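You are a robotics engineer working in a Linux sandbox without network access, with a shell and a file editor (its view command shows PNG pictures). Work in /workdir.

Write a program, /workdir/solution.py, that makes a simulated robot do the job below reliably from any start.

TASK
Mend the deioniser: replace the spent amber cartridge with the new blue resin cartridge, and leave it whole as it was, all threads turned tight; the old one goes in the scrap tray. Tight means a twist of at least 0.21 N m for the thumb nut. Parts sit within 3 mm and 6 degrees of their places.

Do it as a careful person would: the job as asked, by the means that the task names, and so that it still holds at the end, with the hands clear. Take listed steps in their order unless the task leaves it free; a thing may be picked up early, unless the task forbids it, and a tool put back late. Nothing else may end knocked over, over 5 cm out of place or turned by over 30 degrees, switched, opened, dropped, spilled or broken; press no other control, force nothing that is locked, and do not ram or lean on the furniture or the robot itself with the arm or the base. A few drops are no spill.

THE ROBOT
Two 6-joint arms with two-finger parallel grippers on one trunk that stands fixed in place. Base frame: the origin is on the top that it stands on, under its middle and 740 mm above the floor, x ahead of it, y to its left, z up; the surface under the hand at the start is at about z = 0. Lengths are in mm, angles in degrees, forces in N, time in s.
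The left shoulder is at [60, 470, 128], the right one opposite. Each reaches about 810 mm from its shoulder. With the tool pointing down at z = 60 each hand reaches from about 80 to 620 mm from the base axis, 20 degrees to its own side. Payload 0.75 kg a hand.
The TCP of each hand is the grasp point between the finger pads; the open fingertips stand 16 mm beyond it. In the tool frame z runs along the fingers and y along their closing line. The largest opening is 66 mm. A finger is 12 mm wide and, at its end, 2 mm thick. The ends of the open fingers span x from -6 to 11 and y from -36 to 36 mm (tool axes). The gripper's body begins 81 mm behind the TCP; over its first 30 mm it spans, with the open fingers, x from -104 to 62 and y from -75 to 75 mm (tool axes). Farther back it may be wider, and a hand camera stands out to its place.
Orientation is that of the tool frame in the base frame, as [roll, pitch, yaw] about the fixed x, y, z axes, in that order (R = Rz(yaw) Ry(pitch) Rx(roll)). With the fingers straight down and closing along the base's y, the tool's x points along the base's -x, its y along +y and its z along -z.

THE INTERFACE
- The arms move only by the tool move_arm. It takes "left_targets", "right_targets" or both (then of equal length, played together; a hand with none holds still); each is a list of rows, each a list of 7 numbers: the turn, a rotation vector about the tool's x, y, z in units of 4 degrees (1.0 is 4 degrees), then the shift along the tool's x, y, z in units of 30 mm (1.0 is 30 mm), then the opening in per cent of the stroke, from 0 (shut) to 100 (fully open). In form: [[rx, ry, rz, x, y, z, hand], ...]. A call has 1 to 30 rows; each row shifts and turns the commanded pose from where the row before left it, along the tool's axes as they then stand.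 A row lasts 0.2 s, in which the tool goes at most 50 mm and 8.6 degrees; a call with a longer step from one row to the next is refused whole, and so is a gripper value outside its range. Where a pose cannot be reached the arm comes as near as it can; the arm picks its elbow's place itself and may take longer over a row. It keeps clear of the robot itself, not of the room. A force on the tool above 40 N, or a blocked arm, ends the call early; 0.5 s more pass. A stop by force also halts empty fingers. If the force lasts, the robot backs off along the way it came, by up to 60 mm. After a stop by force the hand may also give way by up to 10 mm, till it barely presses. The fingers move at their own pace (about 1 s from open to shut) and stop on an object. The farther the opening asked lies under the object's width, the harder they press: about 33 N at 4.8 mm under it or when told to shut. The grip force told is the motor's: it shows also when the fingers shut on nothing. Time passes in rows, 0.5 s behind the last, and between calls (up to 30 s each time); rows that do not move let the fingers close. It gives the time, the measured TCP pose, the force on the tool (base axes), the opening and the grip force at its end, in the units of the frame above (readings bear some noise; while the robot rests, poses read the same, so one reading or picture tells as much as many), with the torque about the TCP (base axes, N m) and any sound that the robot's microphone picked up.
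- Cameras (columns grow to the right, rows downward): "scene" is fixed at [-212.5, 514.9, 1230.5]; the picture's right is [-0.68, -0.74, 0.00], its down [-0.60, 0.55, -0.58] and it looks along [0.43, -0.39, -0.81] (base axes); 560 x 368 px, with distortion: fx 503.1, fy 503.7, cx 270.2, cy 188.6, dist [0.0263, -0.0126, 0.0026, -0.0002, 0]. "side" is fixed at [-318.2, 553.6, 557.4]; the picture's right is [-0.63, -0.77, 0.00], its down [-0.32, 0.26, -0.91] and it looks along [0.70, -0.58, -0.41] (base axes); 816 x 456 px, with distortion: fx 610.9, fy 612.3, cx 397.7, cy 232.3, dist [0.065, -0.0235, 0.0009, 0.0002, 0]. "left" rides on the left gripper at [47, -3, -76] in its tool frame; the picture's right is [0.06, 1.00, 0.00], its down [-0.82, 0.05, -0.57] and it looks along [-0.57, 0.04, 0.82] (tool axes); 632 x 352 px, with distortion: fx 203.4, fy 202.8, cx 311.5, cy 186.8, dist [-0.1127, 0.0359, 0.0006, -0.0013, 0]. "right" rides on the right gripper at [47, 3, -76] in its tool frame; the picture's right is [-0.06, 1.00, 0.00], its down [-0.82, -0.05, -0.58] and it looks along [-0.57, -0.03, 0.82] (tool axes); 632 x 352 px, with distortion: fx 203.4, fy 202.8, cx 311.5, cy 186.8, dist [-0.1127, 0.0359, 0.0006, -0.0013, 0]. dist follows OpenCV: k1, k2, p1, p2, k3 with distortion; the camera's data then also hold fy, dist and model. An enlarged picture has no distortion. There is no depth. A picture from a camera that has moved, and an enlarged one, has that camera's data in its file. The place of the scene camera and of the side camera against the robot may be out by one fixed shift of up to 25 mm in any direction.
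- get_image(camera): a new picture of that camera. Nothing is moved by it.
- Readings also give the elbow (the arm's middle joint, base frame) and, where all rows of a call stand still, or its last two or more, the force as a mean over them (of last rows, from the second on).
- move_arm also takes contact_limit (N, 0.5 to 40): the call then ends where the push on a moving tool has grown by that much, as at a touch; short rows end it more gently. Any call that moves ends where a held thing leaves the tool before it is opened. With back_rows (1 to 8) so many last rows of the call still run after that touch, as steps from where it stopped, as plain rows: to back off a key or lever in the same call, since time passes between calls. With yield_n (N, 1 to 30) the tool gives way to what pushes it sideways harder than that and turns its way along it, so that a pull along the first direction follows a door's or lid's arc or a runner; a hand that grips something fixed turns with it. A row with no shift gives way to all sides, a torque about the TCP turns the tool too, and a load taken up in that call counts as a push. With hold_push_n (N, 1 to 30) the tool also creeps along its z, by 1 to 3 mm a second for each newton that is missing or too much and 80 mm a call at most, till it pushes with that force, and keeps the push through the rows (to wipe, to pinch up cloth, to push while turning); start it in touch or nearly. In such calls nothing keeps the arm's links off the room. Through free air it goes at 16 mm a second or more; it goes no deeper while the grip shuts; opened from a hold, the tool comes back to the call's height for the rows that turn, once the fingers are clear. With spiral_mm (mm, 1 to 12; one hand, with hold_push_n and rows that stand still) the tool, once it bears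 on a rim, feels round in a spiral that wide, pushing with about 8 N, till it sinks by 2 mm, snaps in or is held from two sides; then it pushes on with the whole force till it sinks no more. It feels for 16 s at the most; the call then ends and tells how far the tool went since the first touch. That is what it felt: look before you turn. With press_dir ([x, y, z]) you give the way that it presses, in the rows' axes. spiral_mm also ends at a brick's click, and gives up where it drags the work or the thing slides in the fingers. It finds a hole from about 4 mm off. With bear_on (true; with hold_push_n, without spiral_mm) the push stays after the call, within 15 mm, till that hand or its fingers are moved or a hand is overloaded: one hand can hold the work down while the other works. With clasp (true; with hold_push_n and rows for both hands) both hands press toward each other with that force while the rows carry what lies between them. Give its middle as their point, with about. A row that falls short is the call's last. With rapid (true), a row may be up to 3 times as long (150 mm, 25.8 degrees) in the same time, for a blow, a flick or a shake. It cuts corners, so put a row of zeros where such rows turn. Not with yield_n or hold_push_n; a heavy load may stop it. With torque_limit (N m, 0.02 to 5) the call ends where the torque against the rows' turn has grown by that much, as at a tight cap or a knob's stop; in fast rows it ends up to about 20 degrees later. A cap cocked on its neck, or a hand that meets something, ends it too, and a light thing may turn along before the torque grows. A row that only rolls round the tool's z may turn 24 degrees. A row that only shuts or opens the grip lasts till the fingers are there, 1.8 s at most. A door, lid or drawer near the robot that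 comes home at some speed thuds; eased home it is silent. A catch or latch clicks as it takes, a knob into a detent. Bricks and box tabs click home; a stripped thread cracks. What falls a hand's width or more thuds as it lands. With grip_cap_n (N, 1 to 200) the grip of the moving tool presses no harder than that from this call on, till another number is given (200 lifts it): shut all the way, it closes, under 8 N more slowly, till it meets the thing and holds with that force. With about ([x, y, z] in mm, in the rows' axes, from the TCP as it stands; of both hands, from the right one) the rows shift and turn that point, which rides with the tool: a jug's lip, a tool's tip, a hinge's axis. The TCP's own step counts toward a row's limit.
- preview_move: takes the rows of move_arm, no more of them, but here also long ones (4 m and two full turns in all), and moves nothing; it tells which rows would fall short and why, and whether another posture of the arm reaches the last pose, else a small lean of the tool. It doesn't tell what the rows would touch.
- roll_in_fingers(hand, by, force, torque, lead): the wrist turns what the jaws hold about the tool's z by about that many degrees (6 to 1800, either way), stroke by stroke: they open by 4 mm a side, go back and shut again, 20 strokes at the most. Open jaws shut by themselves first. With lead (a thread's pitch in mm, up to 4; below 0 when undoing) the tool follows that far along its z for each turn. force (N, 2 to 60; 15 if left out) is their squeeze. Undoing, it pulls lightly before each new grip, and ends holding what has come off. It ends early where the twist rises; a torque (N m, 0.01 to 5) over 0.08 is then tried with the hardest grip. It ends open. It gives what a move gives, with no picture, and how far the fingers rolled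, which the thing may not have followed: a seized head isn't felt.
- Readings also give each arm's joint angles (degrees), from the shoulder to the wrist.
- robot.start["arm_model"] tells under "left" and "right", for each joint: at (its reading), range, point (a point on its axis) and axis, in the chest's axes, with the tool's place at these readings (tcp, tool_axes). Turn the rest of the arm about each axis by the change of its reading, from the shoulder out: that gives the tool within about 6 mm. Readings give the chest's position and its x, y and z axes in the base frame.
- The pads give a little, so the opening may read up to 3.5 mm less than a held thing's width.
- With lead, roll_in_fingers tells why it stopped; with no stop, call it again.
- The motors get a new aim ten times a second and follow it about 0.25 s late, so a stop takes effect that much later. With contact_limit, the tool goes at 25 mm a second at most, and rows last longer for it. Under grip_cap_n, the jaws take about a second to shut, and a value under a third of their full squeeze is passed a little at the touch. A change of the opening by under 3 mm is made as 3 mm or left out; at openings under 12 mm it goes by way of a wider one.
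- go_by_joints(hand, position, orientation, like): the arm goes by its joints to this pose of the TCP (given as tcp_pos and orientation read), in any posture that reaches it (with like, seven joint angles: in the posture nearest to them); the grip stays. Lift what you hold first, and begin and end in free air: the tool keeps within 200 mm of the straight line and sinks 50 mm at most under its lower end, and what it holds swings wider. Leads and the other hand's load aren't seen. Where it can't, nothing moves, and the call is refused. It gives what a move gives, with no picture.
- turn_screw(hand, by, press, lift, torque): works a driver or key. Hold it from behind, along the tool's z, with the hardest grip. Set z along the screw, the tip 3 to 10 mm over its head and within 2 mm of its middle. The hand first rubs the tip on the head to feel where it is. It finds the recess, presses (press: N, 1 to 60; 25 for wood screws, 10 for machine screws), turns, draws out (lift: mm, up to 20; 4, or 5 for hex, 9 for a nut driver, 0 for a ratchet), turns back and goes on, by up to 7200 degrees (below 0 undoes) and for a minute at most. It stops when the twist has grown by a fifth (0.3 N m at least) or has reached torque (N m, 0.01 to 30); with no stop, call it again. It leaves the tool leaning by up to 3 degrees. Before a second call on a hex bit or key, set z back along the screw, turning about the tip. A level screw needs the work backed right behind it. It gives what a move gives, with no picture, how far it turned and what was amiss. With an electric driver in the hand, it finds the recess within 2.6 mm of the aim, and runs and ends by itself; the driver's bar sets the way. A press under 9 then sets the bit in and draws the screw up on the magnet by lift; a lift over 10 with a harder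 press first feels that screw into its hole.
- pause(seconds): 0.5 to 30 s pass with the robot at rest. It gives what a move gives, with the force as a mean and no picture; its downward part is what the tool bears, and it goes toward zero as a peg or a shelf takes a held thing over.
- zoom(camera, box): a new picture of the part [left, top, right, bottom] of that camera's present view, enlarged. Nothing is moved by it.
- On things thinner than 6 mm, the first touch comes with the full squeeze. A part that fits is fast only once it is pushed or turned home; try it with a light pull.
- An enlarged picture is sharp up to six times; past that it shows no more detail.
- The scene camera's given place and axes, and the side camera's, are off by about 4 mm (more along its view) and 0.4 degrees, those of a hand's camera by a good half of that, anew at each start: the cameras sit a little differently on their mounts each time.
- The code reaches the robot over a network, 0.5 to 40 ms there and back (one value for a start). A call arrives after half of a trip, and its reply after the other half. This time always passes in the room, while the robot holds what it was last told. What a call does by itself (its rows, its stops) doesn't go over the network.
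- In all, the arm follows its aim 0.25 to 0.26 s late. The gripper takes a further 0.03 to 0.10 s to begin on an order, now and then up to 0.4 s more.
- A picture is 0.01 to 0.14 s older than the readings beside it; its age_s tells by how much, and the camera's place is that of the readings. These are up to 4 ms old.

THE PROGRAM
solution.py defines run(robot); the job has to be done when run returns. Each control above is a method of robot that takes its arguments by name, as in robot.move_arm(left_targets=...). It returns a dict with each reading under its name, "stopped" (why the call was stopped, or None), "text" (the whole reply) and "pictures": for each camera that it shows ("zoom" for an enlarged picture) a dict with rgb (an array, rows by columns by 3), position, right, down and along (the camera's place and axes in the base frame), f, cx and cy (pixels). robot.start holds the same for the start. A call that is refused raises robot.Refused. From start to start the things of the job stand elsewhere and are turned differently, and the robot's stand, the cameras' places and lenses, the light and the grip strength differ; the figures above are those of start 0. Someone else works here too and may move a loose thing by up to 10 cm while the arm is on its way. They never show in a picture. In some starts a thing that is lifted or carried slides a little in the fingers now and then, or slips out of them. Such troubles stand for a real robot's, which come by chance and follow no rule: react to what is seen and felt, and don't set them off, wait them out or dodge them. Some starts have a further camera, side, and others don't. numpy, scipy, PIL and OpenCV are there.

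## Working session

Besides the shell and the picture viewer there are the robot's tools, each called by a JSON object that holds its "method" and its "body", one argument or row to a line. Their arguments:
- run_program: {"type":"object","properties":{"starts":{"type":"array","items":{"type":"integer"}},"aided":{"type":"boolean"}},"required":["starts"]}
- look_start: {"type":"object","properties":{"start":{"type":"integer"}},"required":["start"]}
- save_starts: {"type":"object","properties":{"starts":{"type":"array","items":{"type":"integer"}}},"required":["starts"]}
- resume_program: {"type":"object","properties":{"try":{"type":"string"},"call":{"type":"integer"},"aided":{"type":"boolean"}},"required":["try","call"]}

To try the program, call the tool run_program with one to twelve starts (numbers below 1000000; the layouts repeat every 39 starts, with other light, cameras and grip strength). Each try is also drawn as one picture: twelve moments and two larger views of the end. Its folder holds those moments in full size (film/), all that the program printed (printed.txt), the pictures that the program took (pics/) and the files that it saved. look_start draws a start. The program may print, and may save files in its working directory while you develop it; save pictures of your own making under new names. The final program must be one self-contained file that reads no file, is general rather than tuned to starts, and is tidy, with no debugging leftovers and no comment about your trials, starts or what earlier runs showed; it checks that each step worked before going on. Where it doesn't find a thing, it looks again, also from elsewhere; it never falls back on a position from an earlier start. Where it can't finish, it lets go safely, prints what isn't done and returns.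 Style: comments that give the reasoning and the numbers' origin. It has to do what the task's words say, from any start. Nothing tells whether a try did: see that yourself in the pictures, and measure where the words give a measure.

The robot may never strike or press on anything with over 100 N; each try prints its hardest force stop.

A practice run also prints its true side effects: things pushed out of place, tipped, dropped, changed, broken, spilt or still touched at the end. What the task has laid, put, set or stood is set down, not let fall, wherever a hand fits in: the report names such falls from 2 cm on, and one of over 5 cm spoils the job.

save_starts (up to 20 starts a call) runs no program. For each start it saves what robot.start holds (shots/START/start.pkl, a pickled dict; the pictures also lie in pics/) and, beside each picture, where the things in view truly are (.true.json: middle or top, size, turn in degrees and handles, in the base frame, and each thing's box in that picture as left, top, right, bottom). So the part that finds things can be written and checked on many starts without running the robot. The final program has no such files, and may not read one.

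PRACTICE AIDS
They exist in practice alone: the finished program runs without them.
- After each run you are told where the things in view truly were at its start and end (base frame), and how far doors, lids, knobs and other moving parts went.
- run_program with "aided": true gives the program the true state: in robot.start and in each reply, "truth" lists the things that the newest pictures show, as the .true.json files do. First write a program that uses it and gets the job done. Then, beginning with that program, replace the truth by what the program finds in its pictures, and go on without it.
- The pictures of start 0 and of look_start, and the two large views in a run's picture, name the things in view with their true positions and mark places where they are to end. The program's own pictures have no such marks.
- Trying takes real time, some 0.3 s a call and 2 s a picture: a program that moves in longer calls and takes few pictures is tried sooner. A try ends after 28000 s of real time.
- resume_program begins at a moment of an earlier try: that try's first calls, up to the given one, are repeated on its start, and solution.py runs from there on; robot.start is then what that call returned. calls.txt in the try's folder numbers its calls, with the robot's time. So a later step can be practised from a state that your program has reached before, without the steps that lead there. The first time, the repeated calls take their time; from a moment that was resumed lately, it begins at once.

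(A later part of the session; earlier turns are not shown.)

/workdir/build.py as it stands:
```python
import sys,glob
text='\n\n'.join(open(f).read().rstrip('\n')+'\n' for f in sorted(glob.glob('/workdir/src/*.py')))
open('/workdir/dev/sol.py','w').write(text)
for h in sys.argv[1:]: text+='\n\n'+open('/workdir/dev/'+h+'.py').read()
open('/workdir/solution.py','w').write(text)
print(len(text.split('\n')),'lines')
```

```bash
cd /workdir && cat src/d_bench.py
```

```text
# ---------------------------------------------------------------- the bench

# The underside of the gripper's body and the same 30 mm farther back, from the data sheet, and the wrist.
# The body has its full width only along the fingers' rail, and is 60 mm wide at its ends.
BODY = np.array([(x, y * np.interp(x, [-104, -40, 35, 62], [30, 75, 75, 30]), z)
                 for x in np.linspace(-104, 62, 12) for y in np.linspace(-1, 1, 11) for z in (-81, -111)
                 if z == -81 or x in (-104, 62) or abs(y) == 1]
                + list(itertools.product((-50, 50), (-50, 0, 50), (-145, -175, -205))))
# Standpoints (x, y, yaw, lean) at z = 300, over all that stands on the table. The first list shows the
# table ahead, from two places, since a cartridge seen from straight above hides its colour. The second
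# is for looking again; it adds the rest of what the arm can reach.
SURVEY = ([(230, 340, -15, -15), (230, 340, -15, 12), (250, 120, 10, 12), (250, 120, 10, -15)],
          [(420, 440, 30, 15), (240, 560, -90, 0), (180, 140, -120, 0), (0, 140, 0, 0), (300, 200, -20, 25)])


def fingers(opening):
    corners = [(piece + [0, opening / 2, 0]) * [1, side, 1] for piece in FINGER for side in (-1, 1)]
    return np.concatenate([(P[:, None] * t + P * (1 - t))[np.triu_indices(len(P))] for P in corners for t in (.3, .7)])


def tips(T):
    """The height of the lowest point of the fingertips, which touch down 18.4 mm beyond the TCP."""
    return apply(T, [(8.6, 0, 18.4), (-1.2, 0, 18.4)])[:, 2].min()


def rim(name, step=12):
    """Points on a part's edges, in its own frame."""
    return np.concatenate([outline(solid, solid[1], step)[0] for solid in shape(name)])


def extent(name, T):
    """The heights of a part's lowest and highest point."""
    z = apply(T, rim(name, 3))[:, 2]
    return z.min(), z.max()


def middle(name, T):
    return apply(T, [0, 0, height(name) / 2])


def laid(name, T):
    """The pose in which a part turned like T comes to rest on the table, with its middle over the origin."""
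    T = levelled(T)
    return at(*-middle(name, T)[:2], -extent(name, T)[0]) @ T


class Bench:
    """What is where, kept up to date by looking, and the ways between."""

    def __init__(self, robot):
        self.arm = Arm(robot)
        self.mounted = {name: T for name, T in HOME.items() if name != 'blue'}  # in the frame of the base
        self.loose = {}  # in the robot's frame
        self.held, self.hold = None, None  # a name, and its pose in the tool frame
        self.fixtures = [([can(65, 0, 180, BLACK, *self.arm.shoulder[:2])], np.eye(4))]  # what the arm itself stands on
        self.floor, self.seal_rides = None, False
        self.missing = self.hindrance = None  # a part that is being looked for; one that lies in the hand's way

    def pose(self, name):
        if name == self.held:
            return self.arm.true() @ self.hold
        return self.loose[name] if name in self.loose else self.arm.device() @ self.mounted[name]

    def solids(self, name):
        return shape(name) + SEAL_ON_CARTRIDGE * (name == 'blue' and self.seal_rides)

    def parts(self, *without):
        return [(self.solids(name), self.pose(name)) for name in [*self.mounted, *self.loose, self.held] if name not in (None, *without)]

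    # -- finding

    def survey(self):
        """Find the deioniser, the new cartridge and the tray, calibrate the arm and map the free table."""
        arm, views = self.arm, []
        arm.clear_other_hand()
        if not (arm.calibrate_camera() or arm.calibrate_camera()):
            raise Trouble('the hand camera does not show the fingertips')
        for standpoints in SURVEY:
            for x, y, yaw, lean in standpoints:
                self.travel(hand_pose([x, y, 300], yaw, lean))
                views += arm.look()
            fixed = [View(arm.robot.get_image(camera=name)['pictures'][name])
                     for name in ('scene', 'side') if name in arm.robot.start['pictures']]
            if not self.calibrate(self.search('base', views + fixed, Floor.CENTRE, Floor.RADIUS), views):
                continue
            for name in ('blue', 'tray'):
                found = (self.search(name, arm.placed(views), Floor.CENTRE, Floor.RADIUS)
                         or self.search(name, fixed, Floor.CENTRE, Floor.RADIUS))
                if found:
                    self.loose[name] = found[0]
            if len(self.loose) == 2:
                self.fixtures.append((BOARD, find_board(views)))
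                self.floor = Floor(views, self.parts(), self.fixtures[-1])
                return
        raise Trouble('the deioniser, the blue cartridge and the tray were not all found')

    def marks(self):
        """The parts by whose colours the deioniser is told from above."""
        names = ('head', 'nut 1', 'nut 2') if 'head' in self.mounted else ('seal 1', 'seal 2')
        return [(shape(name), self.mounted[name]) for name in names if name in self.mounted]

    def assembly(self):
        return [(self.solids(name), T) for name, T in self.mounted.items()]

    def search(self, name, views, centre, radius, rests=(np.eye(4),), least=.5):
        """Poses, the likeliest first, at which a patch of colour and the edges both show a thing in one of rests."""
        whole = name == 'base'
        others, floor = ([], None) if whole else (self.parts(name), self.floor)
        prior = spread([10, 10, 8], [2, 2, 5]) if whole else spread([10, 10, 1], [.5, .5, 10])
        found = []
        for view, rest in itertools.product(views, rests):
            parts = self.assembly() if whole else [(self.solids(name), rest)]
            for place in patches(view, self.marks() if whole else parts, others, centre, radius, 1 if whole else 2 if view.zoom > 1 else 4, floor):
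                if kind(name) in ('blue', 'amber') and rest[2, 2] > .7:  # the colour shows on the wall that faces the camera
                    place = at(*(place[:2, 3] + 12 * unit(place[:2, 3] - view.pose[:2, 3])))
                if not (whole or self.borne(name, place @ rest)):
                    continue
                pivot = (0, 0) if whole else apply(rest, biggest(shape(name))[1])[:2]  # the middle of the patch
                for turn in range(0, 360, 180 if whole else 30 if abs(rest[2, 2]) < .7 else 360):
                    T = place @ at(*pivot, 0, turn) @ inv(at(*pivot))
                    if view.zoom > 1:  # a small part's rims lie close together, and a fit would take one for another
                        T = scan(view, self.solids(name), T @ rest, others, 9) @ inv(rest)
                    fit = fit_parts([view], [(solids, T @ P) for solids, P in parts], others, T[:3, 3], prior, (10, 6, 4, 3))
                    T = at(*(fit.motion @ T)[:2, 3], 0, heading(fit.motion @ T)) @ rest
                    if fit.score > least and fit.count > 12 and (whole or self.borne(name, T)):
                        found.append((fit.count * fit.score, T))
        return [T for _, T in sorted(found, key=lambda item: -item[0])]

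    def borne(self, name, T):
        """Whether a part at T is outside of the others, with the table or one of them under it."""
        others, point, low = self.parts(name), middle(name, T), extent(name, T)[0]
        return distance(point, others) > 2 and (low < 5 or distance(np.r_[point[:2], low - 6], others) < 3)

    def calibrate(self, places, views):
        """Look at the deioniser from both sides; its known shape shows how the hand truly stands."""
        arm = self.arm
        for place in places[:3]:
            arm.anchor(place)
            seen = 0
            for side in (90, -90, 45, -135):
                T = self.viewpoint(apply(arm.device(), [0, 0, 100]), 160, heading(arm.device()) + side)
                self.travel(T)
                views += arm.look()
                seen += self.sight(views[-1:], (16, 10, 6, 3, 3)) if seen else self.regain(views[-1:])
                if seen == 2:
                    return True
        return False

    def viewpoint(self, target, far, yaw):
        """A reachable pose near that yaw, with target in the camera's clear strip, far mm beyond the TCP."""
        def pose(turn, lean):
            # The strip's middle is 11 degrees off the fingers' axis; a held part hides that, but not what is beside it.
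            x, y = np.array([.12, .55] if self.held else [.2, 0]) * (far + 76)
            return hand_pose(target, yaw + turn, lean) @ at(x - 47, y, -far)
        options = sorted(itertools.product(range(-180, 180, 20), (12, 0, -12, 24)), key=lambda o: abs(o[0]) + 2 * abs(o[1] - 12))
        for T in itertools.starmap(pose, options):
            if self.reaches(T) and self.clearance(T) > 15:
                return T
        raise Trouble('there is no place to look from')

    def sight(self, views, reaches=(7, 4, 2, 2)):
        """Bring the arm's calibration and the deioniser's place up to date, if the views show it about as expected.

        It stands free, and turning a nut can drag it. So unless the fit is a clear one, places around are tried too.
        """
        arm, parts, others = self.arm, self.assembly(), self.parts(*self.mounted)
        best = arm.sight(views, parts, others, reaches)
        if best.score < .72:
            fit = max((arm.sight(views, parts, others, (12, 7, 4, 2, 2), pushed) for pushed in itertools.product((0, -6, 6), repeat=2)),
                      key=lambda fit: fit.score * fit.count)
            if fit.score * fit.count > 1.15 * best.score * best.count:
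                best = fit
        if best.score > .55 and best.count > 60:
            arm.state, arm.cov = best.estimate
            arm.placed(views)
            return True
        return False

    def regain(self, views):
        """Find the deioniser afresh, near where it was thought to be."""
        before = self.arm.device()
        for T in self.search('base', views[:1], before[:2, 3], 130):
            self.arm.anchor(T)
            if self.sight(views, (16, 10, 6, 3, 3)):
                return True
        self.arm.anchor(before)
        return False

    def examine(self, name, views, shift, degrees, reaches=(9, 6, 4, 2, 2), farther=()):
        """The pose at which the views show a part, given how far it may be from the expected one; or None.

        Unless the first fit is a clear one, the fit is also started from the poses farther.
        """
        shift = np.maximum(shift, [0, 0, 1.5 * (name == 'head')])  # it is so big in the picture that its width tells its height
        prior, others = spread(shift, degrees, self.arm.true() if name == self.held else np.eye(4)), self.parts(name)
        best, merit = None, 0
        for i, T in enumerate([self.pose(name), *farther]):
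            fit = fit_parts(views, [(self.solids(name), T)], others, middle(name, T), prior, reaches, .25)
            score = min(fit.score, fit.least + .1) if name in ('head', 'tray') and name in self.loose else fit.score
            if score > .5 and fit.count > 12 and score * fit.count > merit:
                best, merit = fit.motion @ T, score * fit.count * (1 if i else 1.1)  # a move has to show clearly
                if i == 0 and score > .62:
                    break
        return best

    # -- getting about

    def clearance(self, T, opening=66, ignore=(), trusted=60):
        """How far the hand at T, with what it holds, is from the things on the table.

        Below the height trusted, the fingers are not held to the map of the floor: a part hides the floor beside it.
        """
        points = [BODY, fingers(opening)] + ([apply(self.hold, rim(self.held))] if self.held else [])
        points = apply(T, np.concatenate(points))
        nearest = distance(points, self.parts(self.held, *ignore) + self.fixtures).min()
        if self.floor:  # what is not known is taken to rise like the instruction board: by 1.9 to 1, up to 240
            high = points[(points[:, 2] > trusted) | (np.arange(len(points)) < len(BODY))]
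            nearest = min(nearest, np.maximum(self.floor.room(high) + high[:, 2] / 1.9, high[:, 2] - 240).min())
        return nearest

    def posture(self, T):
        """Place, tilt and the wrist's roll of a hand pose. Ways run straight in these, so never past the roll's end."""
        tilt = unit(np.cross([0, 0, -1], T[:3, 2])) * np.arccos(min(1, -T[2, 2]))
        return np.r_[T[:3, 3], tilt, wrap(heading(frame(rotation(-tilt)) @ T) - self.arm.bearing(T[:3, 3]))]

    def reaches(self, T):
        return self.arm.reaches(T) and abs(self.posture(T)[6]) < ROLL

    def posed(self, posture, z):
        """The hand's pose with that posture at the height z, or as high as the arm reaches there."""
        T = nudge(hand_pose([*posture[:2], z], posture[6] + self.arm.bearing(posture)), np.r_[0, 0, 0, posture[3:6]])
        return raised(T, min(0, self.arm.headroom(T)))

    def lowest(self, posture, least):
        """The height, from least upwards, at which the hand clears everything by 20 mm, or else by as much as it can."""
        rooms = []
        for z in least + np.arange(0, 300, 15):
            T = self.posed(posture, z)
            room = self.clearance(T, self.arm.width, trusted=0) if self.floor else 20
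            if self.held:
                room = min(room, extent(self.held, T @ self.hold)[0] + 5)
            if room >= 20:
                return z
            rooms.append((room, -z))
        if max(rooms)[0] < 3:
            raise Trouble('there is no free way for the hand')
        return -max(rooms)[1]

    def travel(self, T):
        """Go to T over what is in the way. A part is carried low, so that it has not far to fall."""
        arm = self.arm
        a, b = self.posture(arm.true()), self.posture(T)
        d, nearest = b - a, min(180, arm.radius(a), arm.radius(b))  # keep off the arm's own foot
        stations = np.linspace(a, b, int(max(norm(d[:2]) / 30, np.degrees(norm(d[3:6])) / 5, abs(d[6]) / 7)) + 2)
        for c in stations[1:-1]:
            c[:2] = arm.shoulder[:2] + (c[:2] - arm.shoulder[:2]) * max(1, nearest / arm.radius(c))
            c[2] = self.lowest(c, (min if self.held else max)(a[2], b[2]))
        z = stations[:, 2]
        z[:] = np.minimum(np.maximum.accumulate(z), np.maximum.accumulate(z[::-1])[::-1])  # no dips on the way
        path = []
        for p, q in zip(stations, stations[1:]):  # up before a step across, down after it
            levels = np.linspace(p[2], q[2], int(abs(q[2] - p[2]) / 30 + 1.95))
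            path += [self.posed(p, z) for z in levels[1:]] + [self.posed(q, q[2])] if q[2] > p[2] else [self.posed(q, z) for z in levels]
        arm.follow(path)
```

```bash
cd /workdir && cat src/e_job.py
```

```text
# ---------------------------------------------------------------- handling

# How each part is handled. above: the TCP's height over its underside, so that the fingertips hold its
# widest band and stay off what it stands on. along: where it lies along the tool's x; the pads' tips are
# centred at 3.7, but a nut has to be on the roll axis. way: how far it goes down its rod or spigot, or
# into its cup. aim: about half of the play that it has there. askew: the degrees by which it may have
# swung in the fingers; the hand leans to make up for that, but not with a nut, which it has to roll.
Grip = namedtuple('Grip', 'above along width opening force way aim askew')
GRIPS = {'nut': Grip(21.5, 0, 30, 52, 20, 11, .6, 3), 'sleeve': Grip(20.3, 3.5, 19.6, 38, 15, 21, .7, 10),
         'seal': Grip(19, 3.7, 27, 36, 18, 14, .4, 6), 'head': Grip(21, 2, 41.6, 62, 40, 37, .6, 10),
         'amber': Grip(62, 2, 40, 56, 25, 10, .8, 10), 'blue': Grip(62, 2, 40, 60, 25, 10, .8, 10)}
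# What a part touches in the deioniser; the fingers cannot keep away from these.
NEIGHBOURS = {'nut': ('sleeve 1', 'sleeve 2', 'head'), 'sleeve': ('head', 'base'), 'seal': ('amber', 'blue'),
              'head': ('amber', 'blue', 'seal'), 'amber': (), 'blue': ('base',)}
# The tilts at which a fallen part can come to rest and look different.
TILTS = {'nut': (0, 90, 180), 'sleeve': (0, 90), 'seal': (0, 90), 'amber': (0, 90), 'blue': (0, 90)}
# The heights at which it can do so: on the table, on the base and on the head.
LEVELS = 0, 22, 113
# A part is tipped by a quarter turn from this lean of the hand to 90 degrees less. At both, the lowest
# corner of the gripper's body is about as high as the TCP.
TIPPING = 52


def rests(name, levels=(0,)):
    return [raised(laid(name, pitch(tilt)), level) for tilt in TILTS.get(kind(name), [0]) for level in levels]


def grip_of(name):
    return GRIPS[kind(name)]


def usual_hold(name, lean=0):
    return inv(hand_pose([0, 0, grip_of(name).above], 0, lean) @ at(-grip_of(name).along, 0))


def by_faces(hold):
    """Whether a part's axis lies along the closing line."""
    return abs(hold[1, 2]) > .7


def slant(hold):
    """The hand's lean at which a part in that hold is upright."""
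    return np.degrees(np.arctan2(-hold[0, 2], -hold[2, 2]))


def tool_poses(name, T, hold):
    """The hand's poses that have a part at T with that hold, over the turns that leave a standing part alike."""
    turns = [0] if abs(T[2, 2]) < .7 else [0, 180] if name == 'head' else range(0, 360, 15)
    return [T @ at(0, 0, 0, turn) @ inv(hold) for turn in turns]


def pinches(name, T, leans, turns):
    """Hand poses on the thickest piece of a part that lies anyhow, with the fingertips 2 mm or more off the ground."""
    _, centre, half, _ = biggest(shape(name))
    yaw = heading(T) if abs(T[2, 2]) > .7 else np.degrees(np.arctan2(-T[1, 2], -T[0, 2]))
    poses = []
    for lean, turn in itertools.product(leans, turns):
        P = hand_pose(apply(T, centre), yaw + turn, lean) @ at(-3.7, 0, -12 if half[0] < 19 else -4)
        poses.append(raised(P, max(0, 2 + extent(name, T)[0] - tips(P))))
    return poses


def grasps(name, T, lean):
    """The grasps that give the usual hold on an upright part, or else those from which it can be tipped towards upright."""
    if T[2, 2] > .7:
        return tool_poses(name, T, usual_hold(name, lean))
    return pinches(name, T, [TIPPING], range(0, 360, 30) if T[2, 2] < -.7 else [0])


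def other_grasps(name, T):
    """Grasps that will do to get a part out of a corner; a thin one on its rim can be taken by its faces too."""
    step = 180 if name == 'head' else 15 if abs(T[2, 2]) > .7 else 90 if height(name) < 20 else 180
    return pinches(name, T, (0, 15, -15, 30, -30, 45), range(0, 360, step))


class Handler(Bench):
    """Picking parts up and setting them down."""

    def room(self, name, T, lift, ignore=()):
        """The clearance, up to 25, of the hand at T, open 4 mm a side round a part; -inf if it cannot get there and lift."""
        if not (self.reaches(T) and self.reaches(raised(T, lift))):
            return -np.inf
        return min(self.clearance(T, grip_of(name).width + 8, (name, *ignore)), 25)

    def choose(self, name, poses, lift, roll=None, ignore=()):
        """Of the poses, the one nearest to roll; without it, the one with most room and little leaning and rolling."""
        now = self.posture(self.arm.true())[6]

        def merit(T):
            room, posture = self.room(name, T, lift, ignore), self.posture(T)
            if roll is not None and room > -np.inf:
                return -abs(posture[6] - roll)
            return room - 15 * norm(posture[3:6]) - abs(posture[6] - now) / 100
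        T = max(poses, key=merit)
        if merit(T) == -np.inf:
            raise Trouble(f'the {name} is out of reach')
        return T

    def in_the_way(self, name):
        """A loose part that takes much of the hand's room at another, and can itself be taken; or None."""
        def most(name, *ignore):
            T = self.pose(name)
            return max(self.room(name, P, 40, ignore) for P in grasps(name, T, 0) + other_grasps(name, T))
        enough = max(most(name) + 8, 0)
        return next((other for other in self.loose if other not in (name, 'tray', 'amber')
                     and most(name, other) > enough and most(other) > 6), None)

    # -- keeping track

    def note(self, name, T):
        if name in self.mounted:
            self.mounted[name] = inv(self.arm.device()) @ T
        else:
            self.loose[name] = T

    def locate(self, name, views=None):
        """Look at a part from where the hand is and note its place; False if it is not about where it was."""
        T = self.pose(name)
        views = views or self.arm.look(None if name == 'tray' else middle(name, T))
        if name in self.loose:
            around = [at(x, y) @ T for x, y in itertools.product((0, -11, 11), repeat=2) if x or y]
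            around += [T @ at(x, 0) for x in (-12, 12, -24, 24) if name == 'head']
            T = self.examine(name, views, [5, 5, .5], [.3, .3, 4], farther=around)
        else:  # it can be off its place by its play alone
            T = self.examine(name, views, [1, 1, .3], [.2, .2, .5], (4, 2, 2)) if self.sight(views) else None
        if T is not None:
            self.note(name, levelled(T))
        return T is not None

    def perched(self, name, views=None):
        """Look whether a part is on its rod or spigot or in its cup, at whatever height, and note where."""
        views = views or self.arm.look(middle(name, self.arm.device() @ HOME[name]))
        self.mounted[name] = HOME[name]
        if not self.sight(views):
            return False
        higher = [raised(self.pose(name), dz) for dz in range(6, grip_of(name).way, 6)]
        T = self.examine(name, views, [1, 1, 3], [2, 2, 1], farther=higher)
        if T is not None:
            self.note(name, T)
        return T is not None

    def seek_base(self):
        """Find the deioniser again. The picture is wide enough for all of it if it lies across."""
        arm = self.arm
        for side in (90, -90, 45):
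            self.travel(self.viewpoint(apply(arm.device(), [0, 0, 100]), 160, heading(arm.device()) + side))
            views = arm.look()
            if self.sight(views) or self.regain(views):
                return True
        return False

    def seek(self, name):
        """A part is not where it was: look on its place if it was there, then around, then all over the table."""
        self.missing = name
        self.look_for(name)
        self.missing = None

    def look_for(self, name):
        arm, before = self.arm, self.pose(name)
        centre = before[:3, 3] * [1, 1, 0]
        if name in self.mounted:
            seen = self.seek_base()
            for side in (90, -90) * seen:
                self.travel(self.viewpoint(middle(name, self.pose(name)), 70, heading(arm.device()) + side))
                if self.perched(name):
                    return
            was = self.mounted.pop(name)
            if not (seen or self.seek_base()):  # without a big part it looks too different
                self.mounted[name] = was
                raise Trouble('the deioniser was not found again')
        self.loose[name] = before = at(*centre, heading(before))
        around = [self.viewpoint(centre, 230, arm.bearing(centre) + turn) for turn in (0, 120, -120)]
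        refuted = []
        for standpoint in around + [hand_pose([x, y, 300], yaw, lean) for x, y, yaw, lean in SURVEY[0] + SURVEY[1]]:
            self.travel(standpoint)
            for T in self.sightings(name):
                if all(norm(middle(name, T) - place) > 20 for place in refuted):
                    self.loose[name] = T
                    if name == 'tray' or self.identify(name):
                        if name == 'head' and self.pose(name)[:3, 0] @ before[:3, 0] < 0:  # its ends look alike
                            self.loose[name] = self.pose(name) @ at(0, 0, 0, 180)
                        return
                    self.loose[name] = before
                    refuted.append(middle(name, T))
        raise Trouble(f'the {name} was not found again')

    def sightings(self, name):
        """Poses at which a part seems to lie, seen from afar; patches that may be a small one are enlarged."""
        arm = self.arm
        views = arm.look()
        self.floor.add(views)
        eye, centre = views[0].pose[:3, 3], arm.device()[:2, 3]
        if name in ('tray', 'head'):
            return self.search(name, views, eye[:2], eye[2], rests(name))[:1]
        for level, (around, radius) in zip(LEVELS, [(eye[:2], eye[2]), (centre, 130), (centre, 130)]):
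            for place in patches(views[0], [(shape(name), at(0, 0, level))], self.parts(name), around, radius, 2, self.floor):
                point = middle(name, raised(place, level))
                if self.borne(name, raised(place, level)):
                    found = self.search(name, arm.look(point, False), point[:2], 20 + height(name) / 2, rests(name, [level]), .6)
                    if found:
                        return found[:1]
        return []

    def identify(self, name):
        """Look from near by whether a part is where a far look suggests, and how it lies.

        A likeness in print or on another thing is at another height, so it shifts between the two views.
        The head has to lie across the picture, or one of its ends may be hidden.
        """
        arm, T, long = self.arm, self.pose(name), name == 'head'
        place = middle(name, T)
        yaw = arm.bearing(place) + long * wrap(2 * (heading(T) + 90 - arm.bearing(place))) / 2
        try:
            self.travel(self.viewpoint(place, 160 if long else 90 + height(name) / 2, yaw))
        except Trouble:
            return False
        views, shift = arm.look(None if long else place)[-1:], 120 if long else 8 + grip_of(name).width / 2
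        found = self.search(name, views, place[:2], shift + 15, rests(name, [extent(name, T)[0]]), .5 if long else .6)
        if found:
            self.loose[name] = found[0]
        return bool(found) and norm(middle(name, found[0]) - place) < shift

    # -- taking

    def approach(self, name, lean=0, roll=None):
        """Bring the open fingers down beside a part."""
        arm, grip = self.arm, grip_of(name)
        for _ in range(5):
            before = self.pose(name)
            low, top = extent(name, before)
            top = min(top, low + SHOULDER_OF_CARTRIDGE) + 4  # the fingers come down from 4 mm over its full width
            poses, ignore = grasps(name, before, lean), NEIGHBOURS[kind(name)] * (name in self.mounted)
            lift = top - tips(poses[0]) + 6
            if name == 'head':  # the wrist must be able to put it back the same way round
                poses = [T for T in poses if self.reaches(raised(arm.device() @ HOME[name] @ inv(before) @ T, 55))] or poses
            if (lean or name in self.loose) and max(self.room(name, T, lift, ignore) for T in poses) < 6:
                poses += other_grasps(name, before)
            grasp = self.choose(name, poses, lift, roll, ignore)
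            room = self.room(name, grasp, lift, ignore)
            if room < 2 and name in self.loose:
                self.hindrance = self.in_the_way(name)
            if room < -3 or self.hindrance:  # the hand is reckoned a little too big
                raise Trouble(f'there is no room for the hand at the {name}')
            depth = top - tips(grasp)
            over = raised(grasp @ at(0, 0, -25), depth)
            over = raised(over, min(0, arm.headroom(over)))
            self.travel(over)
            arm.grip(min(grip.opening, grip.width + 8 + 2 * max(room, 0)))
            if not self.locate(name):
                self.seek(name)
                continue
            grasp = levelled(self.pose(name)) @ inv(levelled(before)) @ grasp
            start = arm.above(grasp, depth)
            arm.glide(start)
            arm.settle(start, PADS, .8 if kind(name) in ('nut', 'seal') else 1.3, 1.5, 6)
            way = arm.true()[2, 3] - grasp[2, 3]
            short = depth / 3 if name in self.loose else 2.5  # beside a fallen part, a finger may meet something else
            if arm.plunge(way, way - 1.5, 4) > way - short:
                arm.relax()
                return
            arm.glide(over)
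        raise Trouble(f'the fingers do not get round the {name}')

    def holding(self, name):
        width = height(name) if by_faces(inv(self.arm.true()) @ self.pose(name)) else grip_of(name).width
        return abs(self.arm.width - width + 1) < 3  # the pads give about 1 mm

    def close_on(self, name, force):
        self.arm.grip(0, force)
        self.arm.relax()
        if not self.holding(name):
            raise Trouble(f'the {name} is not between the fingers')

    def take(self, name, hold):
        """Note a part as held, where the shut fingers must have it."""
        self.held, self.hold = name, at(0, -middle(name, hold)[1]) @ hold
        self.mounted.pop(name, None)
        self.loose.pop(name, None)

    def lift(self, name, lean):
        arm, grip = self.arm, grip_of(name)
        self.approach(name, lean)
        # A seal that no spigot keeps round is squashed by 0.35 mm per N.
        self.close_on(name, 2 if name == 'seal' and self.pose(name)[2, 3] < 40 else grip.force)
        way = grip.way + 10 if name in self.mounted else 20
        self.take(name, inv(arm.true()) @ self.pose(name))
        # One picture cannot tell a shift across from a shift down. Now the height is known, so it shows the first.
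        T = self.examine(name, arm.look(middle(name, self.pose(name)), name == 'head'), [1.5, .4, .3], [.5, .5, 1], (5, 3, 2, 2))
        if T is not None:
            self.hold = inv(arm.true()) @ T
        arm.glide(raised(arm.true(), way), 4, free=False)
        self.check_hold()

    def pick(self, name, lean=0):
        """Get the usual hold on a part. One that lies askew or in a corner goes by way of free table."""
        for _ in range(6):
            if self.held != name:
                self.lift(name, lean)
            if abs(slant(self.hold) - lean) < grip_of(name).askew and not by_faces(self.hold):
                return
            self.park(lean)
        raise Trouble(f'the {name} does not come upright')

    def check_hold(self, views=None):
        """See how far the part has slid and swung between the fingers; False if the pictures do not tell."""
        name, T = self.held, self.pose(self.held)
        if not self.holding(name):
            raise Trouble(f'the {name} slipped out')
        views = views or self.arm.look(middle(name, T), name == 'head')
        slid = [raised(T, -dz) for dz in (4, 8, 12, 17, 22, 28, -5) if dz < height(name)]
        T = self.examine(name, views, [.15, .3, 3], [.7, 1.5, 1], farther=slid)
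        if T is None:  # it may also have brushed against something
            aside = [self.arm.true() @ at(x, 0) @ inv(self.arm.true()) @ P for x in (-8, 8) for P in [self.pose(name)] + slid]
            T = self.examine(name, views, [2, .4, 3], [.7, 8, 1], farther=slid + aside)
        if T is not None:
            self.hold = inv(self.arm.true()) @ T
        return T is not None

    # -- setting down

    def let_go(self, name):
        arm = self.arm
        arm.relax()
        arm.grip(grip_of(name).opening)
        self.held = None
        arm.glide(raised(arm.true(), min(min(height(name), 40) + 20, arm.headroom(arm.true()))), 8)

    def spot(self, name, hold, lean=0, keep=()):
        """A pose on free table, as upright as the hold allows, at which a part can be left and taken again.

        It is near the part's home and the middle of the arm's reach, and clear of the parts keep.
        """
        arm, others = self.arm, self.parts(self.held) + list(keep)
        leans = [0] if by_faces(hold) else wrap(slant(hold) + np.array([0, 90, -90, 180]))
        down = next(a for a in leans if TIPPING - 100 < a < TIPPING + 8)
        rest = laid(name, hand_pose([0, 0, 0], 0, down) @ hold)
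        cells = self.floor.grid[::3, ::3].reshape(-1, 3)
        cells = cells[(abs(arm.radius(cells) - 345) < 140) & (self.floor.room(cells) > 16)]
        ends = [(x, 0, 8) for x in np.linspace(-95, 95, 7)] if name == 'head' else [(0, 0, 8)]
        # A short way counts for most; then comes room from the table's clutter, into which a part could roll.
        merit = (np.minimum(self.floor.room(cells), 120) / 8 - abs(arm.radius(cells) - 320) / 15
                 - norm(cells - (arm.device() @ HOME[name])[:3, 3] * [1, 1, 0], axis=1) / 8)
        rated = []
        for yaw in range(0, 180, 15 if name == 'head' else 180):
            points = cells[:, None] + apply(at(0, 0, 0, yaw), ends)
            room = np.minimum(self.floor.room(points), distance(points, others) - 15).min(1)
            rated += [(min(r, 45) + m, at(*p, yaw)) for r, m, p in zip(room, merit, cells) if r > (30 if height(name) > 40 else 16)]
        best, most = None, 6
        for _, place in sorted(rated, key=lambda item: -item[0])[::len(rated) // 120 + 1]:
            for turn in range(0, 360, 180 if name == 'head' else 45):
                T = place @ at(0, 0, 0, turn) @ rest
                room = self.room(name, T @ inv(hold), 20)
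                if room > most:
                    again = max(self.room(name, P, 40) for P in grasps(name, T, lean)[::1 if name == 'head' else 3])
                    # Tipping is a gain even if the part has to be moved once more before the next one.
                    room = min(room, max(again, 6 + room / 10) if down < TIPPING - 85 else again)
                if room > 18:
                    return T
                if room > most:
                    best, most = T, room
        if best is None:
            raise Trouble(f'there is no free place for the {name}')
        return best

    def set_down(self, T, lift=20):
        """Set the held part down at T."""
        arm, name = self.arm, self.held
        goal = self.choose(name, tool_poses(name, T, self.hold), lift)
        self.travel(raised(goal, lift))
        sure = self.check_hold()
        goal = raised(goal, extent(name, T)[0] - extent(name, goal @ self.hold)[0])
        if sure:
            arm.glide(arm.above(goal, 8))
        arm.plunge(arm.true()[2, 3] - goal[2, 3] + 6, 7, 4)
        self.loose[name] = at(*middle(name, self.pose(name))[:2], extent(name, T)[0]) @ laid(name, self.pose(name))
        self.let_go(name)

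    def park(self, lean=0):
        """Set the held part on free table; the small ones leave room for the head."""
        keep = []
        if 'head' in self.mounted and 'amber' in self.mounted:
            keep.append((shape('head'), self.spot('head', usual_hold('head'))))
        self.set_down(self.spot(self.held, self.hold, lean, keep))
```

```bash
cd /workdir && cat src/f_job.py
```

```text
# ---------------------------------------------------------------- the job

# Where to aim, try after try, if a part seems to land on a rim: in tool axes, as multiples of the part's
# aim. The second is meant to miss; it shows how high the rim is, better than the arm's calibration does.
MISSES = [(0, 0), (0, 6), (0, 0), (2, 0), (-2, 0), (0, 2), (0, -2), (2, 2), (-2, -2), (2, -2), (-2, 2)]
LEAD = 1.25  # the pitch of the M8 rods
NUT_FREE = HOME['nut 1'][2, 3] + 6 * LEAD  # a nut has six turns of thread; here it only rests on its rod
SWEEP = 135  # a stroke rolls the wrist from this reading to its opposite
SEATING = .15  # a rise in twist that a freely running nut, with about 0.06, does not give
TIGHT = .27  # the 0.21 N m asked for, and twice the noise of a reading
STIFFNESS = .011  # the most that a seated nut's twist grows per degree


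class Job(Handler):

    def __init__(self, robot):
        super().__init__(robot)
        self.idle = []  # torque readings while a nut runs freely: the wrist's own friction

    # -- fitting

    def home(self, name):
        return self.pose('blue') @ at(0, 0, SHOULDER_OF_CARTRIDGE) if name == 'seal' else self.arm.device() @ HOME[name]

    def astray(self, name, T):
        """How far a pose is beside a part's place, seen from above."""
        return norm(gap(T, self.home(name))[:2])

    def fit_over(self, name, roll=None):
        """Bring the held part over its place and a few mm onto or into it; a nut, till its thread has caught."""
        arm, grip = self.arm, grip_of(name)
        nut = kind(name) == 'nut'
        depth = ROD_TOP - NUT_FREE if nut else 7

        def goal(roll):
            poses = tool_poses(name, raised(self.home(name), grip.way - depth), self.hold)[:1 if name == 'head' else None]
            return self.choose(name, poses, depth + 18, roll, NEIGHBOURS[kind(name)])
        highest = -np.inf
        for miss in MISSES:
            over = raised(goal(roll), depth + 16)
            roll = self.posture(over)[6]
            # The part hides its own place, so the look is taken from a little to the side.
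            aside = [at(0, 55), at(0, -55)] if name == 'head' else [at(4 if name == 'seal' else -12, 0)]
            self.travel(next((over @ P for P in aside if self.reaches(over @ P) and self.clearance(over @ P, arm.width) > 12), over))
            views = arm.look(self.pose(name)[:3, 3])
            if not self.check_hold(views) or abs(slant(self.hold)) > grip.askew:  # it can swing if it meets the rim
                raise Trouble(f'the {name} is not held as it was')
            if name == 'seal' and not self.locate('blue', views):
                self.seek('blue')
                roll = None  # the light may be better from the side where it was found
                continue
            if name != 'seal' and not self.sight(views):
                if not self.seek_base():
                    raise Trouble('the deioniser was not found again')
                continue
            T = goal(roll) @ at(*np.multiply(miss, grip.aim))
            start = arm.above(raised(T, depth - 1.5), 6.5)  # the plunge is an arc; it has to be true just past the chamfers
            yaw = .3 if name == 'head' else 5  # 0.3 degrees is 0.5 mm at a rod
            arm.glide(start)
            if not arm.settle(start, self.hold[:3, 3], grip.aim, yaw, 8):
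                arm.settle(start, self.hold[:3, 3], 1.6 * grip.aim, 1.6 * yaw, 8)
            way = arm.true()[2, 3] - T[2, 3]
            sunk = arm.plunge(way + 2 * nut, 4, 4) > way - depth / 2 or arm.true()[2, 3] < highest - .6 * depth
            highest = max(highest, arm.true()[2, 3])
            if sunk and self.astray(name, self.pose(name)) < 3.5:  # it can also slide down beside the rim
                if not nut or self.catches(name):
                    return
            arm.glide(raised(arm.true(), 12), 4)
        raise Trouble(f'the {name} does not go onto its place')

    def press_home(self, name):
        """Lower the held part till it bears; tells how far above its place that is."""
        arm, z = self.arm, self.home(name)[2, 3]
        if self.pose(name)[2, 3] > z + 6:
            arm.glide(raised(arm.true(), z + 4 - self.pose(name)[2, 3]), 3, free=False)
        arm.plunge(self.pose(name)[2, 3] - z + 4, 3, 5)
        return self.pose(name)[2, 3] - z

    def seated(self, name, views=None):
        """Look whether a part is in its place: within 2.5 mm and 4 degrees, a little less than is allowed.

        One picture from above tells the height only to 2 mm or so; that is given 3.5.
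        """
        if not self.perched(name, views):
            return False
        off = gap(self.pose(name), self.home(name))
        return norm(off[:2]) < 2.5 and abs(off[2]) < 3.5 and norm(off[3:]) < np.radians(4)

    def put_on(self, name):
        self.pick(name)
        for _ in range(3):
            self.fit_over(name)
            if self.press_home(name) < 3.5:
                break
            self.arm.glide(raised(self.arm.true(), self.home(name)[2, 3] + grip_of(name).way + 8 - self.pose(name)[2, 3]), 4, free=False)
        else:
            raise Trouble(f'the {name} sticks above its place')
        self.mounted[name] = HOME[name]
        self.let_go(name)
        if not self.seated(name):
            raise Trouble(f'the {name} is not in its place')

    def sealed(self):
        """Look whether the seal lies round the blue cartridge's spigot. It need not be right down: the head does that."""
        self.seal_rides, self.loose['seal'] = False, self.home('seal')
        views = self.arm.look(self.home('seal')[:3, 3])
        T = self.examine('seal', views, [2, 2, 4], [5, 5, 1]) if self.locate('blue', views) else None
        if T is not None and self.astray('seal', T) < 3.5:
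            self.seal_rides = True
            del self.loose['seal']
        return self.seal_rides

    def move_seal(self):
        if self.seal_rides and self.sealed():
            return
        self.pick('seal')
        self.fit_over('seal')
        if self.press_home('seal') > 3.5:
            raise Trouble('the seal is cocked on the spigot')
        self.let_go('seal')
        if not self.sealed():
            raise Trouble('the seal is not on the blue cartridge')

    # -- the old cartridge

    def in_tray(self):
        """The place on the tray's floor that is nearest to the shoulder and 10 mm clear of the walls."""
        T = self.pose('tray')
        return T @ at(*np.clip(apply(inv(T), self.arm.shoulder)[:2], [-12, -37], [12, 37]), 4)

    def scrap(self):
        arm = self.arm
        if not self.held:
            self.seek('tray')
        place = self.in_tray()[:3, 3]
        T = at(*place, arm.bearing(place))
        # A far tray is reached by leaning the hand, with 85 mm to spare for clearing its wall.
        lean = next((lean for lean in range(0, 35, 5) if arm.headroom(T @ inv(usual_hold('amber', lean))) > 85), 35)
        self.pick('amber', lean)
        for _ in range(3):
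            self.travel(raised(self.choose('amber', tool_poses('amber', self.in_tray(), self.hold), 40), 40))
            if self.locate('tray'):
                break
            self.seek('tray')
        self.set_down(self.in_tray(), 40)
        if not self.locate('amber') or (abs(apply(inv(self.pose('tray')), self.pose('amber')[:3, 3])[:2]) > [30, 55]).any():
            raise Trouble('the amber cartridge is not in the tray')

    # -- the nuts

    def turn(self, name, degrees, **options):
        """Turn the gripped nut clockwise and follow its thread; tells why that was stopped, if it was."""
        arm, before = self.arm, self.arm.q[5]
        stopped = arm.roll(degrees, LEAD * degrees / 360, **options)
        self.mounted[name] = raised(self.mounted[name], LEAD * (arm.q[5] - before) / (2 * np.pi))
        return stopped

    def stroke(self, name, degrees, force, **options):
        """Grip and turn in two halves; easing off between them keeps the hand from dragging the deioniser."""
        self.close_on(name, force)
        for _ in range(2):
            stopped = self.turn(name, degrees / 2, **options)
            if stopped:
                return False
            self.idle.append(abs(self.arm.torque))
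            self.arm.relax()
        return True

    def wind_back(self, name, degrees):
        """Open, roll the wrist back to that reading, and follow the nut up or down.

        Each stroke leaves the soft wrist a little askew, so the hand is also set straight over the rod again.
        """
        arm = self.arm
        dragged = self.astray(name, arm.true()) > 3  # a centred stroke ends within 2 mm of the rod
        arm.grip(GRIPS['nut'].opening)
        arm.roll(np.degrees(arm.q[5]) - degrees)
        if dragged:
            arm.cov = arm.loosened(2, 1)
            self.sight(arm.look())
        arm.settle(hand_pose(self.pose(name)[:3, 3] + [0, 0, GRIPS['nut'].above], heading(arm.true())), PADS, 2.5, 10, 3, 1.5)

    def unscrew(self, name):
        arm = self.arm
        self.approach(name, roll=-SWEEP)
        for count in range(14):  # eight strokes, unless the fingers slip
            self.stroke(name, np.degrees(arm.q[5]) - SWEEP, GRIPS['nut'].force if count else 200)
            if self.mounted[name][2, 3] > NUT_FREE + .5:
                self.mounted[name][2, 3] = NUT_FREE
                hold = inv(arm.true()) @ self.pose(name)
                if arm.plunge(-6, 3, 8) > 4.5:
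                    break
                arm.relax()
            self.wind_back(name, -SWEEP)
        else:
            raise Trouble(f'the {name} does not come off')
        self.take(name, hold)
        arm.cov = arm.loosened(1.5, .7)
        arm.glide(raised(arm.true(), 12))
        self.check_hold()

    def take_off(self, name):
        if name in self.mounted and kind(name) == 'nut':
            self.unscrew(name)
        self.pick(name)
        self.park()

    def catches(self, name):
        """Give a nut on its rod's end the first stroke. A light pull tells whether it is safe to let go of it."""
        arm = self.arm
        self.held, self.mounted[name] = None, at(*HOME[name][:2, 3], NUT_FREE)
        self.stroke(name, np.degrees(arm.q[5]) + SWEEP, GRIPS['nut'].force, torque_limit=SEATING)
        if arm.plunge(-6, 3, 5) > 4.5:
            self.take(name, self.hold)
            return False
        arm.relax()
        return True

    def run_down(self, name):
        """Screw a nut on as far as it was. It is not tightened yet: one nut alone would tip the head."""
        arm = self.arm
        if name in self.mounted:  # an attempt that failed may have left it askew on the thread
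            self.unscrew(name)
        self.pick(name)
        self.fit_over(name, SWEEP)
        while True:
            self.wind_back(name, SWEEP)
            left = (self.mounted[name][2, 3] - HOME[name][2, 3]) / LEAD * 360 - 20  # the last 20 degrees are the tightening
            sweep = np.degrees(arm.q[5]) + SWEEP
            if not self.stroke(name, min(left, sweep), GRIPS['nut'].force, torque_limit=SEATING) or left < sweep + 10:
                break
        self.let_go(name)
        arm.cov = arm.loosened(1.5, .7)
        if not self.seated(name):
            raise Trouble(f'the {name} is not screwed down')

    def tighten(self, name):
        """Turn a nut in ever smaller steps till two of three readings show it tight; tells how far that was."""
        arm, friction, turned = self.arm, np.median(self.idle), 0
        for _ in range(5):
            self.approach(name, roll=SWEEP)
            self.close_on(name, 200)
            start, twists = arm.true()[:2, 3], [0, 0, TIGHT - .04]
            # Slipping fingers creep off the nut sideways; then, and at the end of the roll, the grip is taken anew.
            while np.degrees(arm.q[5]) > -SWEEP and norm(arm.true()[:2, 3] - start) < 2.5 and self.holding(name):
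                step = np.clip((TIGHT - twists[-1]) / STIFFNESS + 2, 4, 15)
                self.turn(name, step)
                turned += step
                twists.append(arm.torque - friction)
                if np.median(twists[-3:]) >= TIGHT:
                    self.turn(name, 15)  # for good measure; the pads slip long before a steel thread strips
                    self.let_go(name)
                    return turned
            self.let_go(name)
        raise Trouble(f'the {name} does not get tight')

    def tighten_both(self):
        """Tighten the nuts in turn, till one is found still tight after the other was done."""
        self.tighten('nut 2')
        for name in ('nut 1', 'nut 2') * 2:
            if self.tighten(name) < 25:
                return
        raise Trouble('the nuts do not stay tight')

    # -- all of it

    def inspect(self):
        """Look at the deioniser from both sides, and leave the hand high above it."""
        arm, wrong = self.arm, [name for name in self.mounted if kind(name) in ('blue', 'head', 'nut')]
        for side in (90, -90, 45, -135):
            self.travel(self.viewpoint(apply(arm.device(), [0, 0, 100]), 130, heading(arm.device()) + side))
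            views = arm.look()
            wrong = [name for name in wrong if not self.seated(name, views)]
            if not wrong:
                return
        raise Trouble('not seen in place: ' + ', '.join(wrong))

    def steps(self):
        return ([('find the things', self.survey)]
                + [(f'take off the {name}', self.take_off, name) for name in ('nut 1', 'nut 2', 'sleeve 1', 'sleeve 2', 'head')]
                + [('move the seal to the blue cartridge', self.move_seal), ('stand the amber cartridge in the tray', self.scrap)]
                + [('put in the blue cartridge', self.put_on, 'blue'), ('make sure of its seal', self.move_seal)]
                + [(f'put on the {name}', self.put_on, name) for name in ('head', 'sleeve 1', 'sleeve 2')]
                + [(f'screw on the {name}', self.run_down, name) for name in ('nut 1', 'nut 2')]
                + [('tighten the nuts', self.tighten_both), ('check the deioniser', self.inspect)])

    def attempt(self, text, step, *args):
        """Do a step, up to six times; each step takes up its work where it finds it."""
        for count in range(6):
            try:
                if count:
                    self.recover(count > 1)
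                step(*args)
                return True
            except (Trouble, self.arm.robot.Refused, np.linalg.LinAlgError) as trouble:
                print(f'Trying to {text}: {trouble}.')
        return False

    def recover(self, afresh):
        """Get the hand free after a failure, look for a lost part and move one that is in the way.

        A held part is set down if it is to be taken afresh.
        """
        arm, name = self.arm, self.held
        arm.relax()
        if name:
            arm.grip(0)  # the fingers take a moment to close on the gap that a part has left
        lost = name and not self.holding(name)
        if lost:
            T, self.held = self.pose(name), None
            if norm(gap(T, arm.device() @ HOME[name])[:2]) < 25:
                self.mounted[name] = HOME[name]
            else:
                self.loose[name] = at(*T[:2, 3], 0, heading(T))
        if not self.held:
            arm.grip(max(min(66, arm.width + 18), 36))
        arm.glide(raised(arm.true(), min(45, arm.headroom(arm.true()))), 5, free=False)
        if lost and name == 'seal' and self.astray(name, T) < 25 and self.sealed():
            return
        if lost or self.missing:
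            self.seek(name if lost else self.missing)
        elif name and afresh:
            self.park()
        if self.hindrance:
            name, self.hindrance = self.hindrance, None
            self.take_off(name)

    def withdraw(self):
        """Give up: leave a held part on free table, or else on what is below it, and take the hand clear."""
        arm, self.missing, self.hindrance = self.arm, None, None
        self.attempt('set down what is held', lambda: self.held and self.park())
        if self.held:
            while arm.plunge(20, 3, 5) > 19:
                pass
            self.let_go(self.held)
        arm.grip(max(arm.width, GRIPS['nut'].opening))
        arm.glide(raised(arm.true(), min(60, arm.headroom(arm.true()))))


def run(robot):
    job = Job(robot)
    steps = job.steps()
    while steps and job.attempt(*steps[0]):
        steps.pop(0)
    if steps:
        print('Not done: ' + '; '.join(text for text, *_ in steps) + '.')
        job.attempt('let go', job.withdraw)
    else:
        print('The deioniser is mended.')
```

```bash
cd /workdir && python build.py && python - <<'E'
import ast,re,collections
src=open('solution.py').read()
t=ast.parse(src)
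names=collections.Counter(re.findall(r'[A-Za-z_][A-Za-z_0-9]*',src))
defs=[]
for n in ast.walk(t):
    if isinstance(n,(ast.FunctionDef,ast.ClassDef)): defs.append(n.name)
    if isinstance(n,ast.Name) and isinstance(n.ctx,ast.Store): defs.append(n.id)
    if isinstance(n,ast.Attribute) and isinstance(n.ctx,ast.Store): defs.append(n.attr)
    if isinstance(n,ast.arg): defs.append(n.arg)
print('once:',sorted({d for d in defs if names[d]<2}))
# unused locals / args per function
for f in ast.walk(t):
    if isinstance(f,ast.FunctionDef):
        st={n.id for n in ast.walk(f) if isinstance(n,ast.Name) and isinstance(n.ctx,ast.Store)}|{a.arg for a in f.args.args}
        ld={n.id for n in ast.walk(f) if isinstance(n,ast.Name) and isinstance(n.ctx,ast.Load)}
        u=st-ld-{'_','self'}
        if u: print(f.name,u)
print(max(len(l) for l in src.split('\n')), sum(len(l)>130 for l in src.split('\n')))
print(re.findall(r'open\(|pickle|truth|import .*',src))
E
md5sum solution.py; cat dev/sum.py; cat dev/tq.py; ls | head -50
```

```text
1846 lines
once: []
147 8
['import itertools', 'import namedtuple', 'import cv2', 'import numpy as np', 'import inv, norm, solve', 'import Rotation']
df12876b2a8bcbd7c03bb7cc48c2955f  solution.py
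import sys,re,glob
for d in sorted(glob.glob('/workdir/runs/'+sys.argv[1]+'*')):
    L=open(d+'/log.txt').read().split('\n'); step=-1; out=[]; tq=[]; last=[]; nset=0; pl={}
    for l in L:
        m=re.search(r'== STEP (\d+)',l)
        if m: step=int(m[1])
        n=l.split(']')[0][1:]
        if ' XX ' in l: out.append('XX@%s'%n)
        if 'settle False' in l: nset+=1
        if re.search(r'sight .* False',l): out.append('sight@%s'%n)
        if re.search(r'hold .* False',l): out.append('hold@%s'%n)
        if 'SOUGHT' in l and 'tray' not in l: out.append('sought@%s'%n)
        if '## MOVED' in l and 'base' not in l: out.append('moved@%s'%n)
        if '!!' in l: out.append('!!@%s'%n)
        if 'plunge' in l: pl[step]=pl.get(step,0)+1
        m=re.search(r' M (-?[\d.]+)',l)
        if m and step==15: last.append(float(m[1]))
        m=re.search(r'tighten (nut \d) ([\d.]+) friction ([\d.]+)',l)
        if m: tq.append('%s:%d°%.2f'%(m[1][-1],float(m[2]),min(last[-2:])-float(m[3]))); last=[]
    print(d.split('start')[1],'settleF',nset,'plunges',''.join(str(min(pl.get(i,0),9)) for i in range(1,16)),*tq,*out)
import sys,re,glob
for pat in sys.argv[1:]:
  for d in sorted(glob.glob('/workdir/runs/'+pat+'*')):
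    try: L=open(d+'/log.txt').read().split('\n')
    except: continue
    step=-1; seq=[]; out=[]
    for l in L:
        m=re.search(r'== STEP (\d+)',l)
        if m: step=int(m[1])
        m=re.search(r'roll (-?\d+) q7 (-?[\d.]+) M (-?[\d.]+)',l)
        if m and step==15: seq.append((int(m[1]),float(m[3])))
        m=re.search(r'tighten (nut \d) ([\d.]+) friction ([\d.]+)',l)
        if m:
            f=float(m[3]); out.append('%s(%d°): %s'%(m[1][-1],float(m[2]),' '.join('%d'%round(100*(b-f)) for a,b in seq[-7:]))); seq=[]
    print(d.split('start')[1],' | '.join(out))
build.py
dev
grid.py
ls_starts.py
mont.py
pics
runs
shots
solution.py
src
start0
v
```

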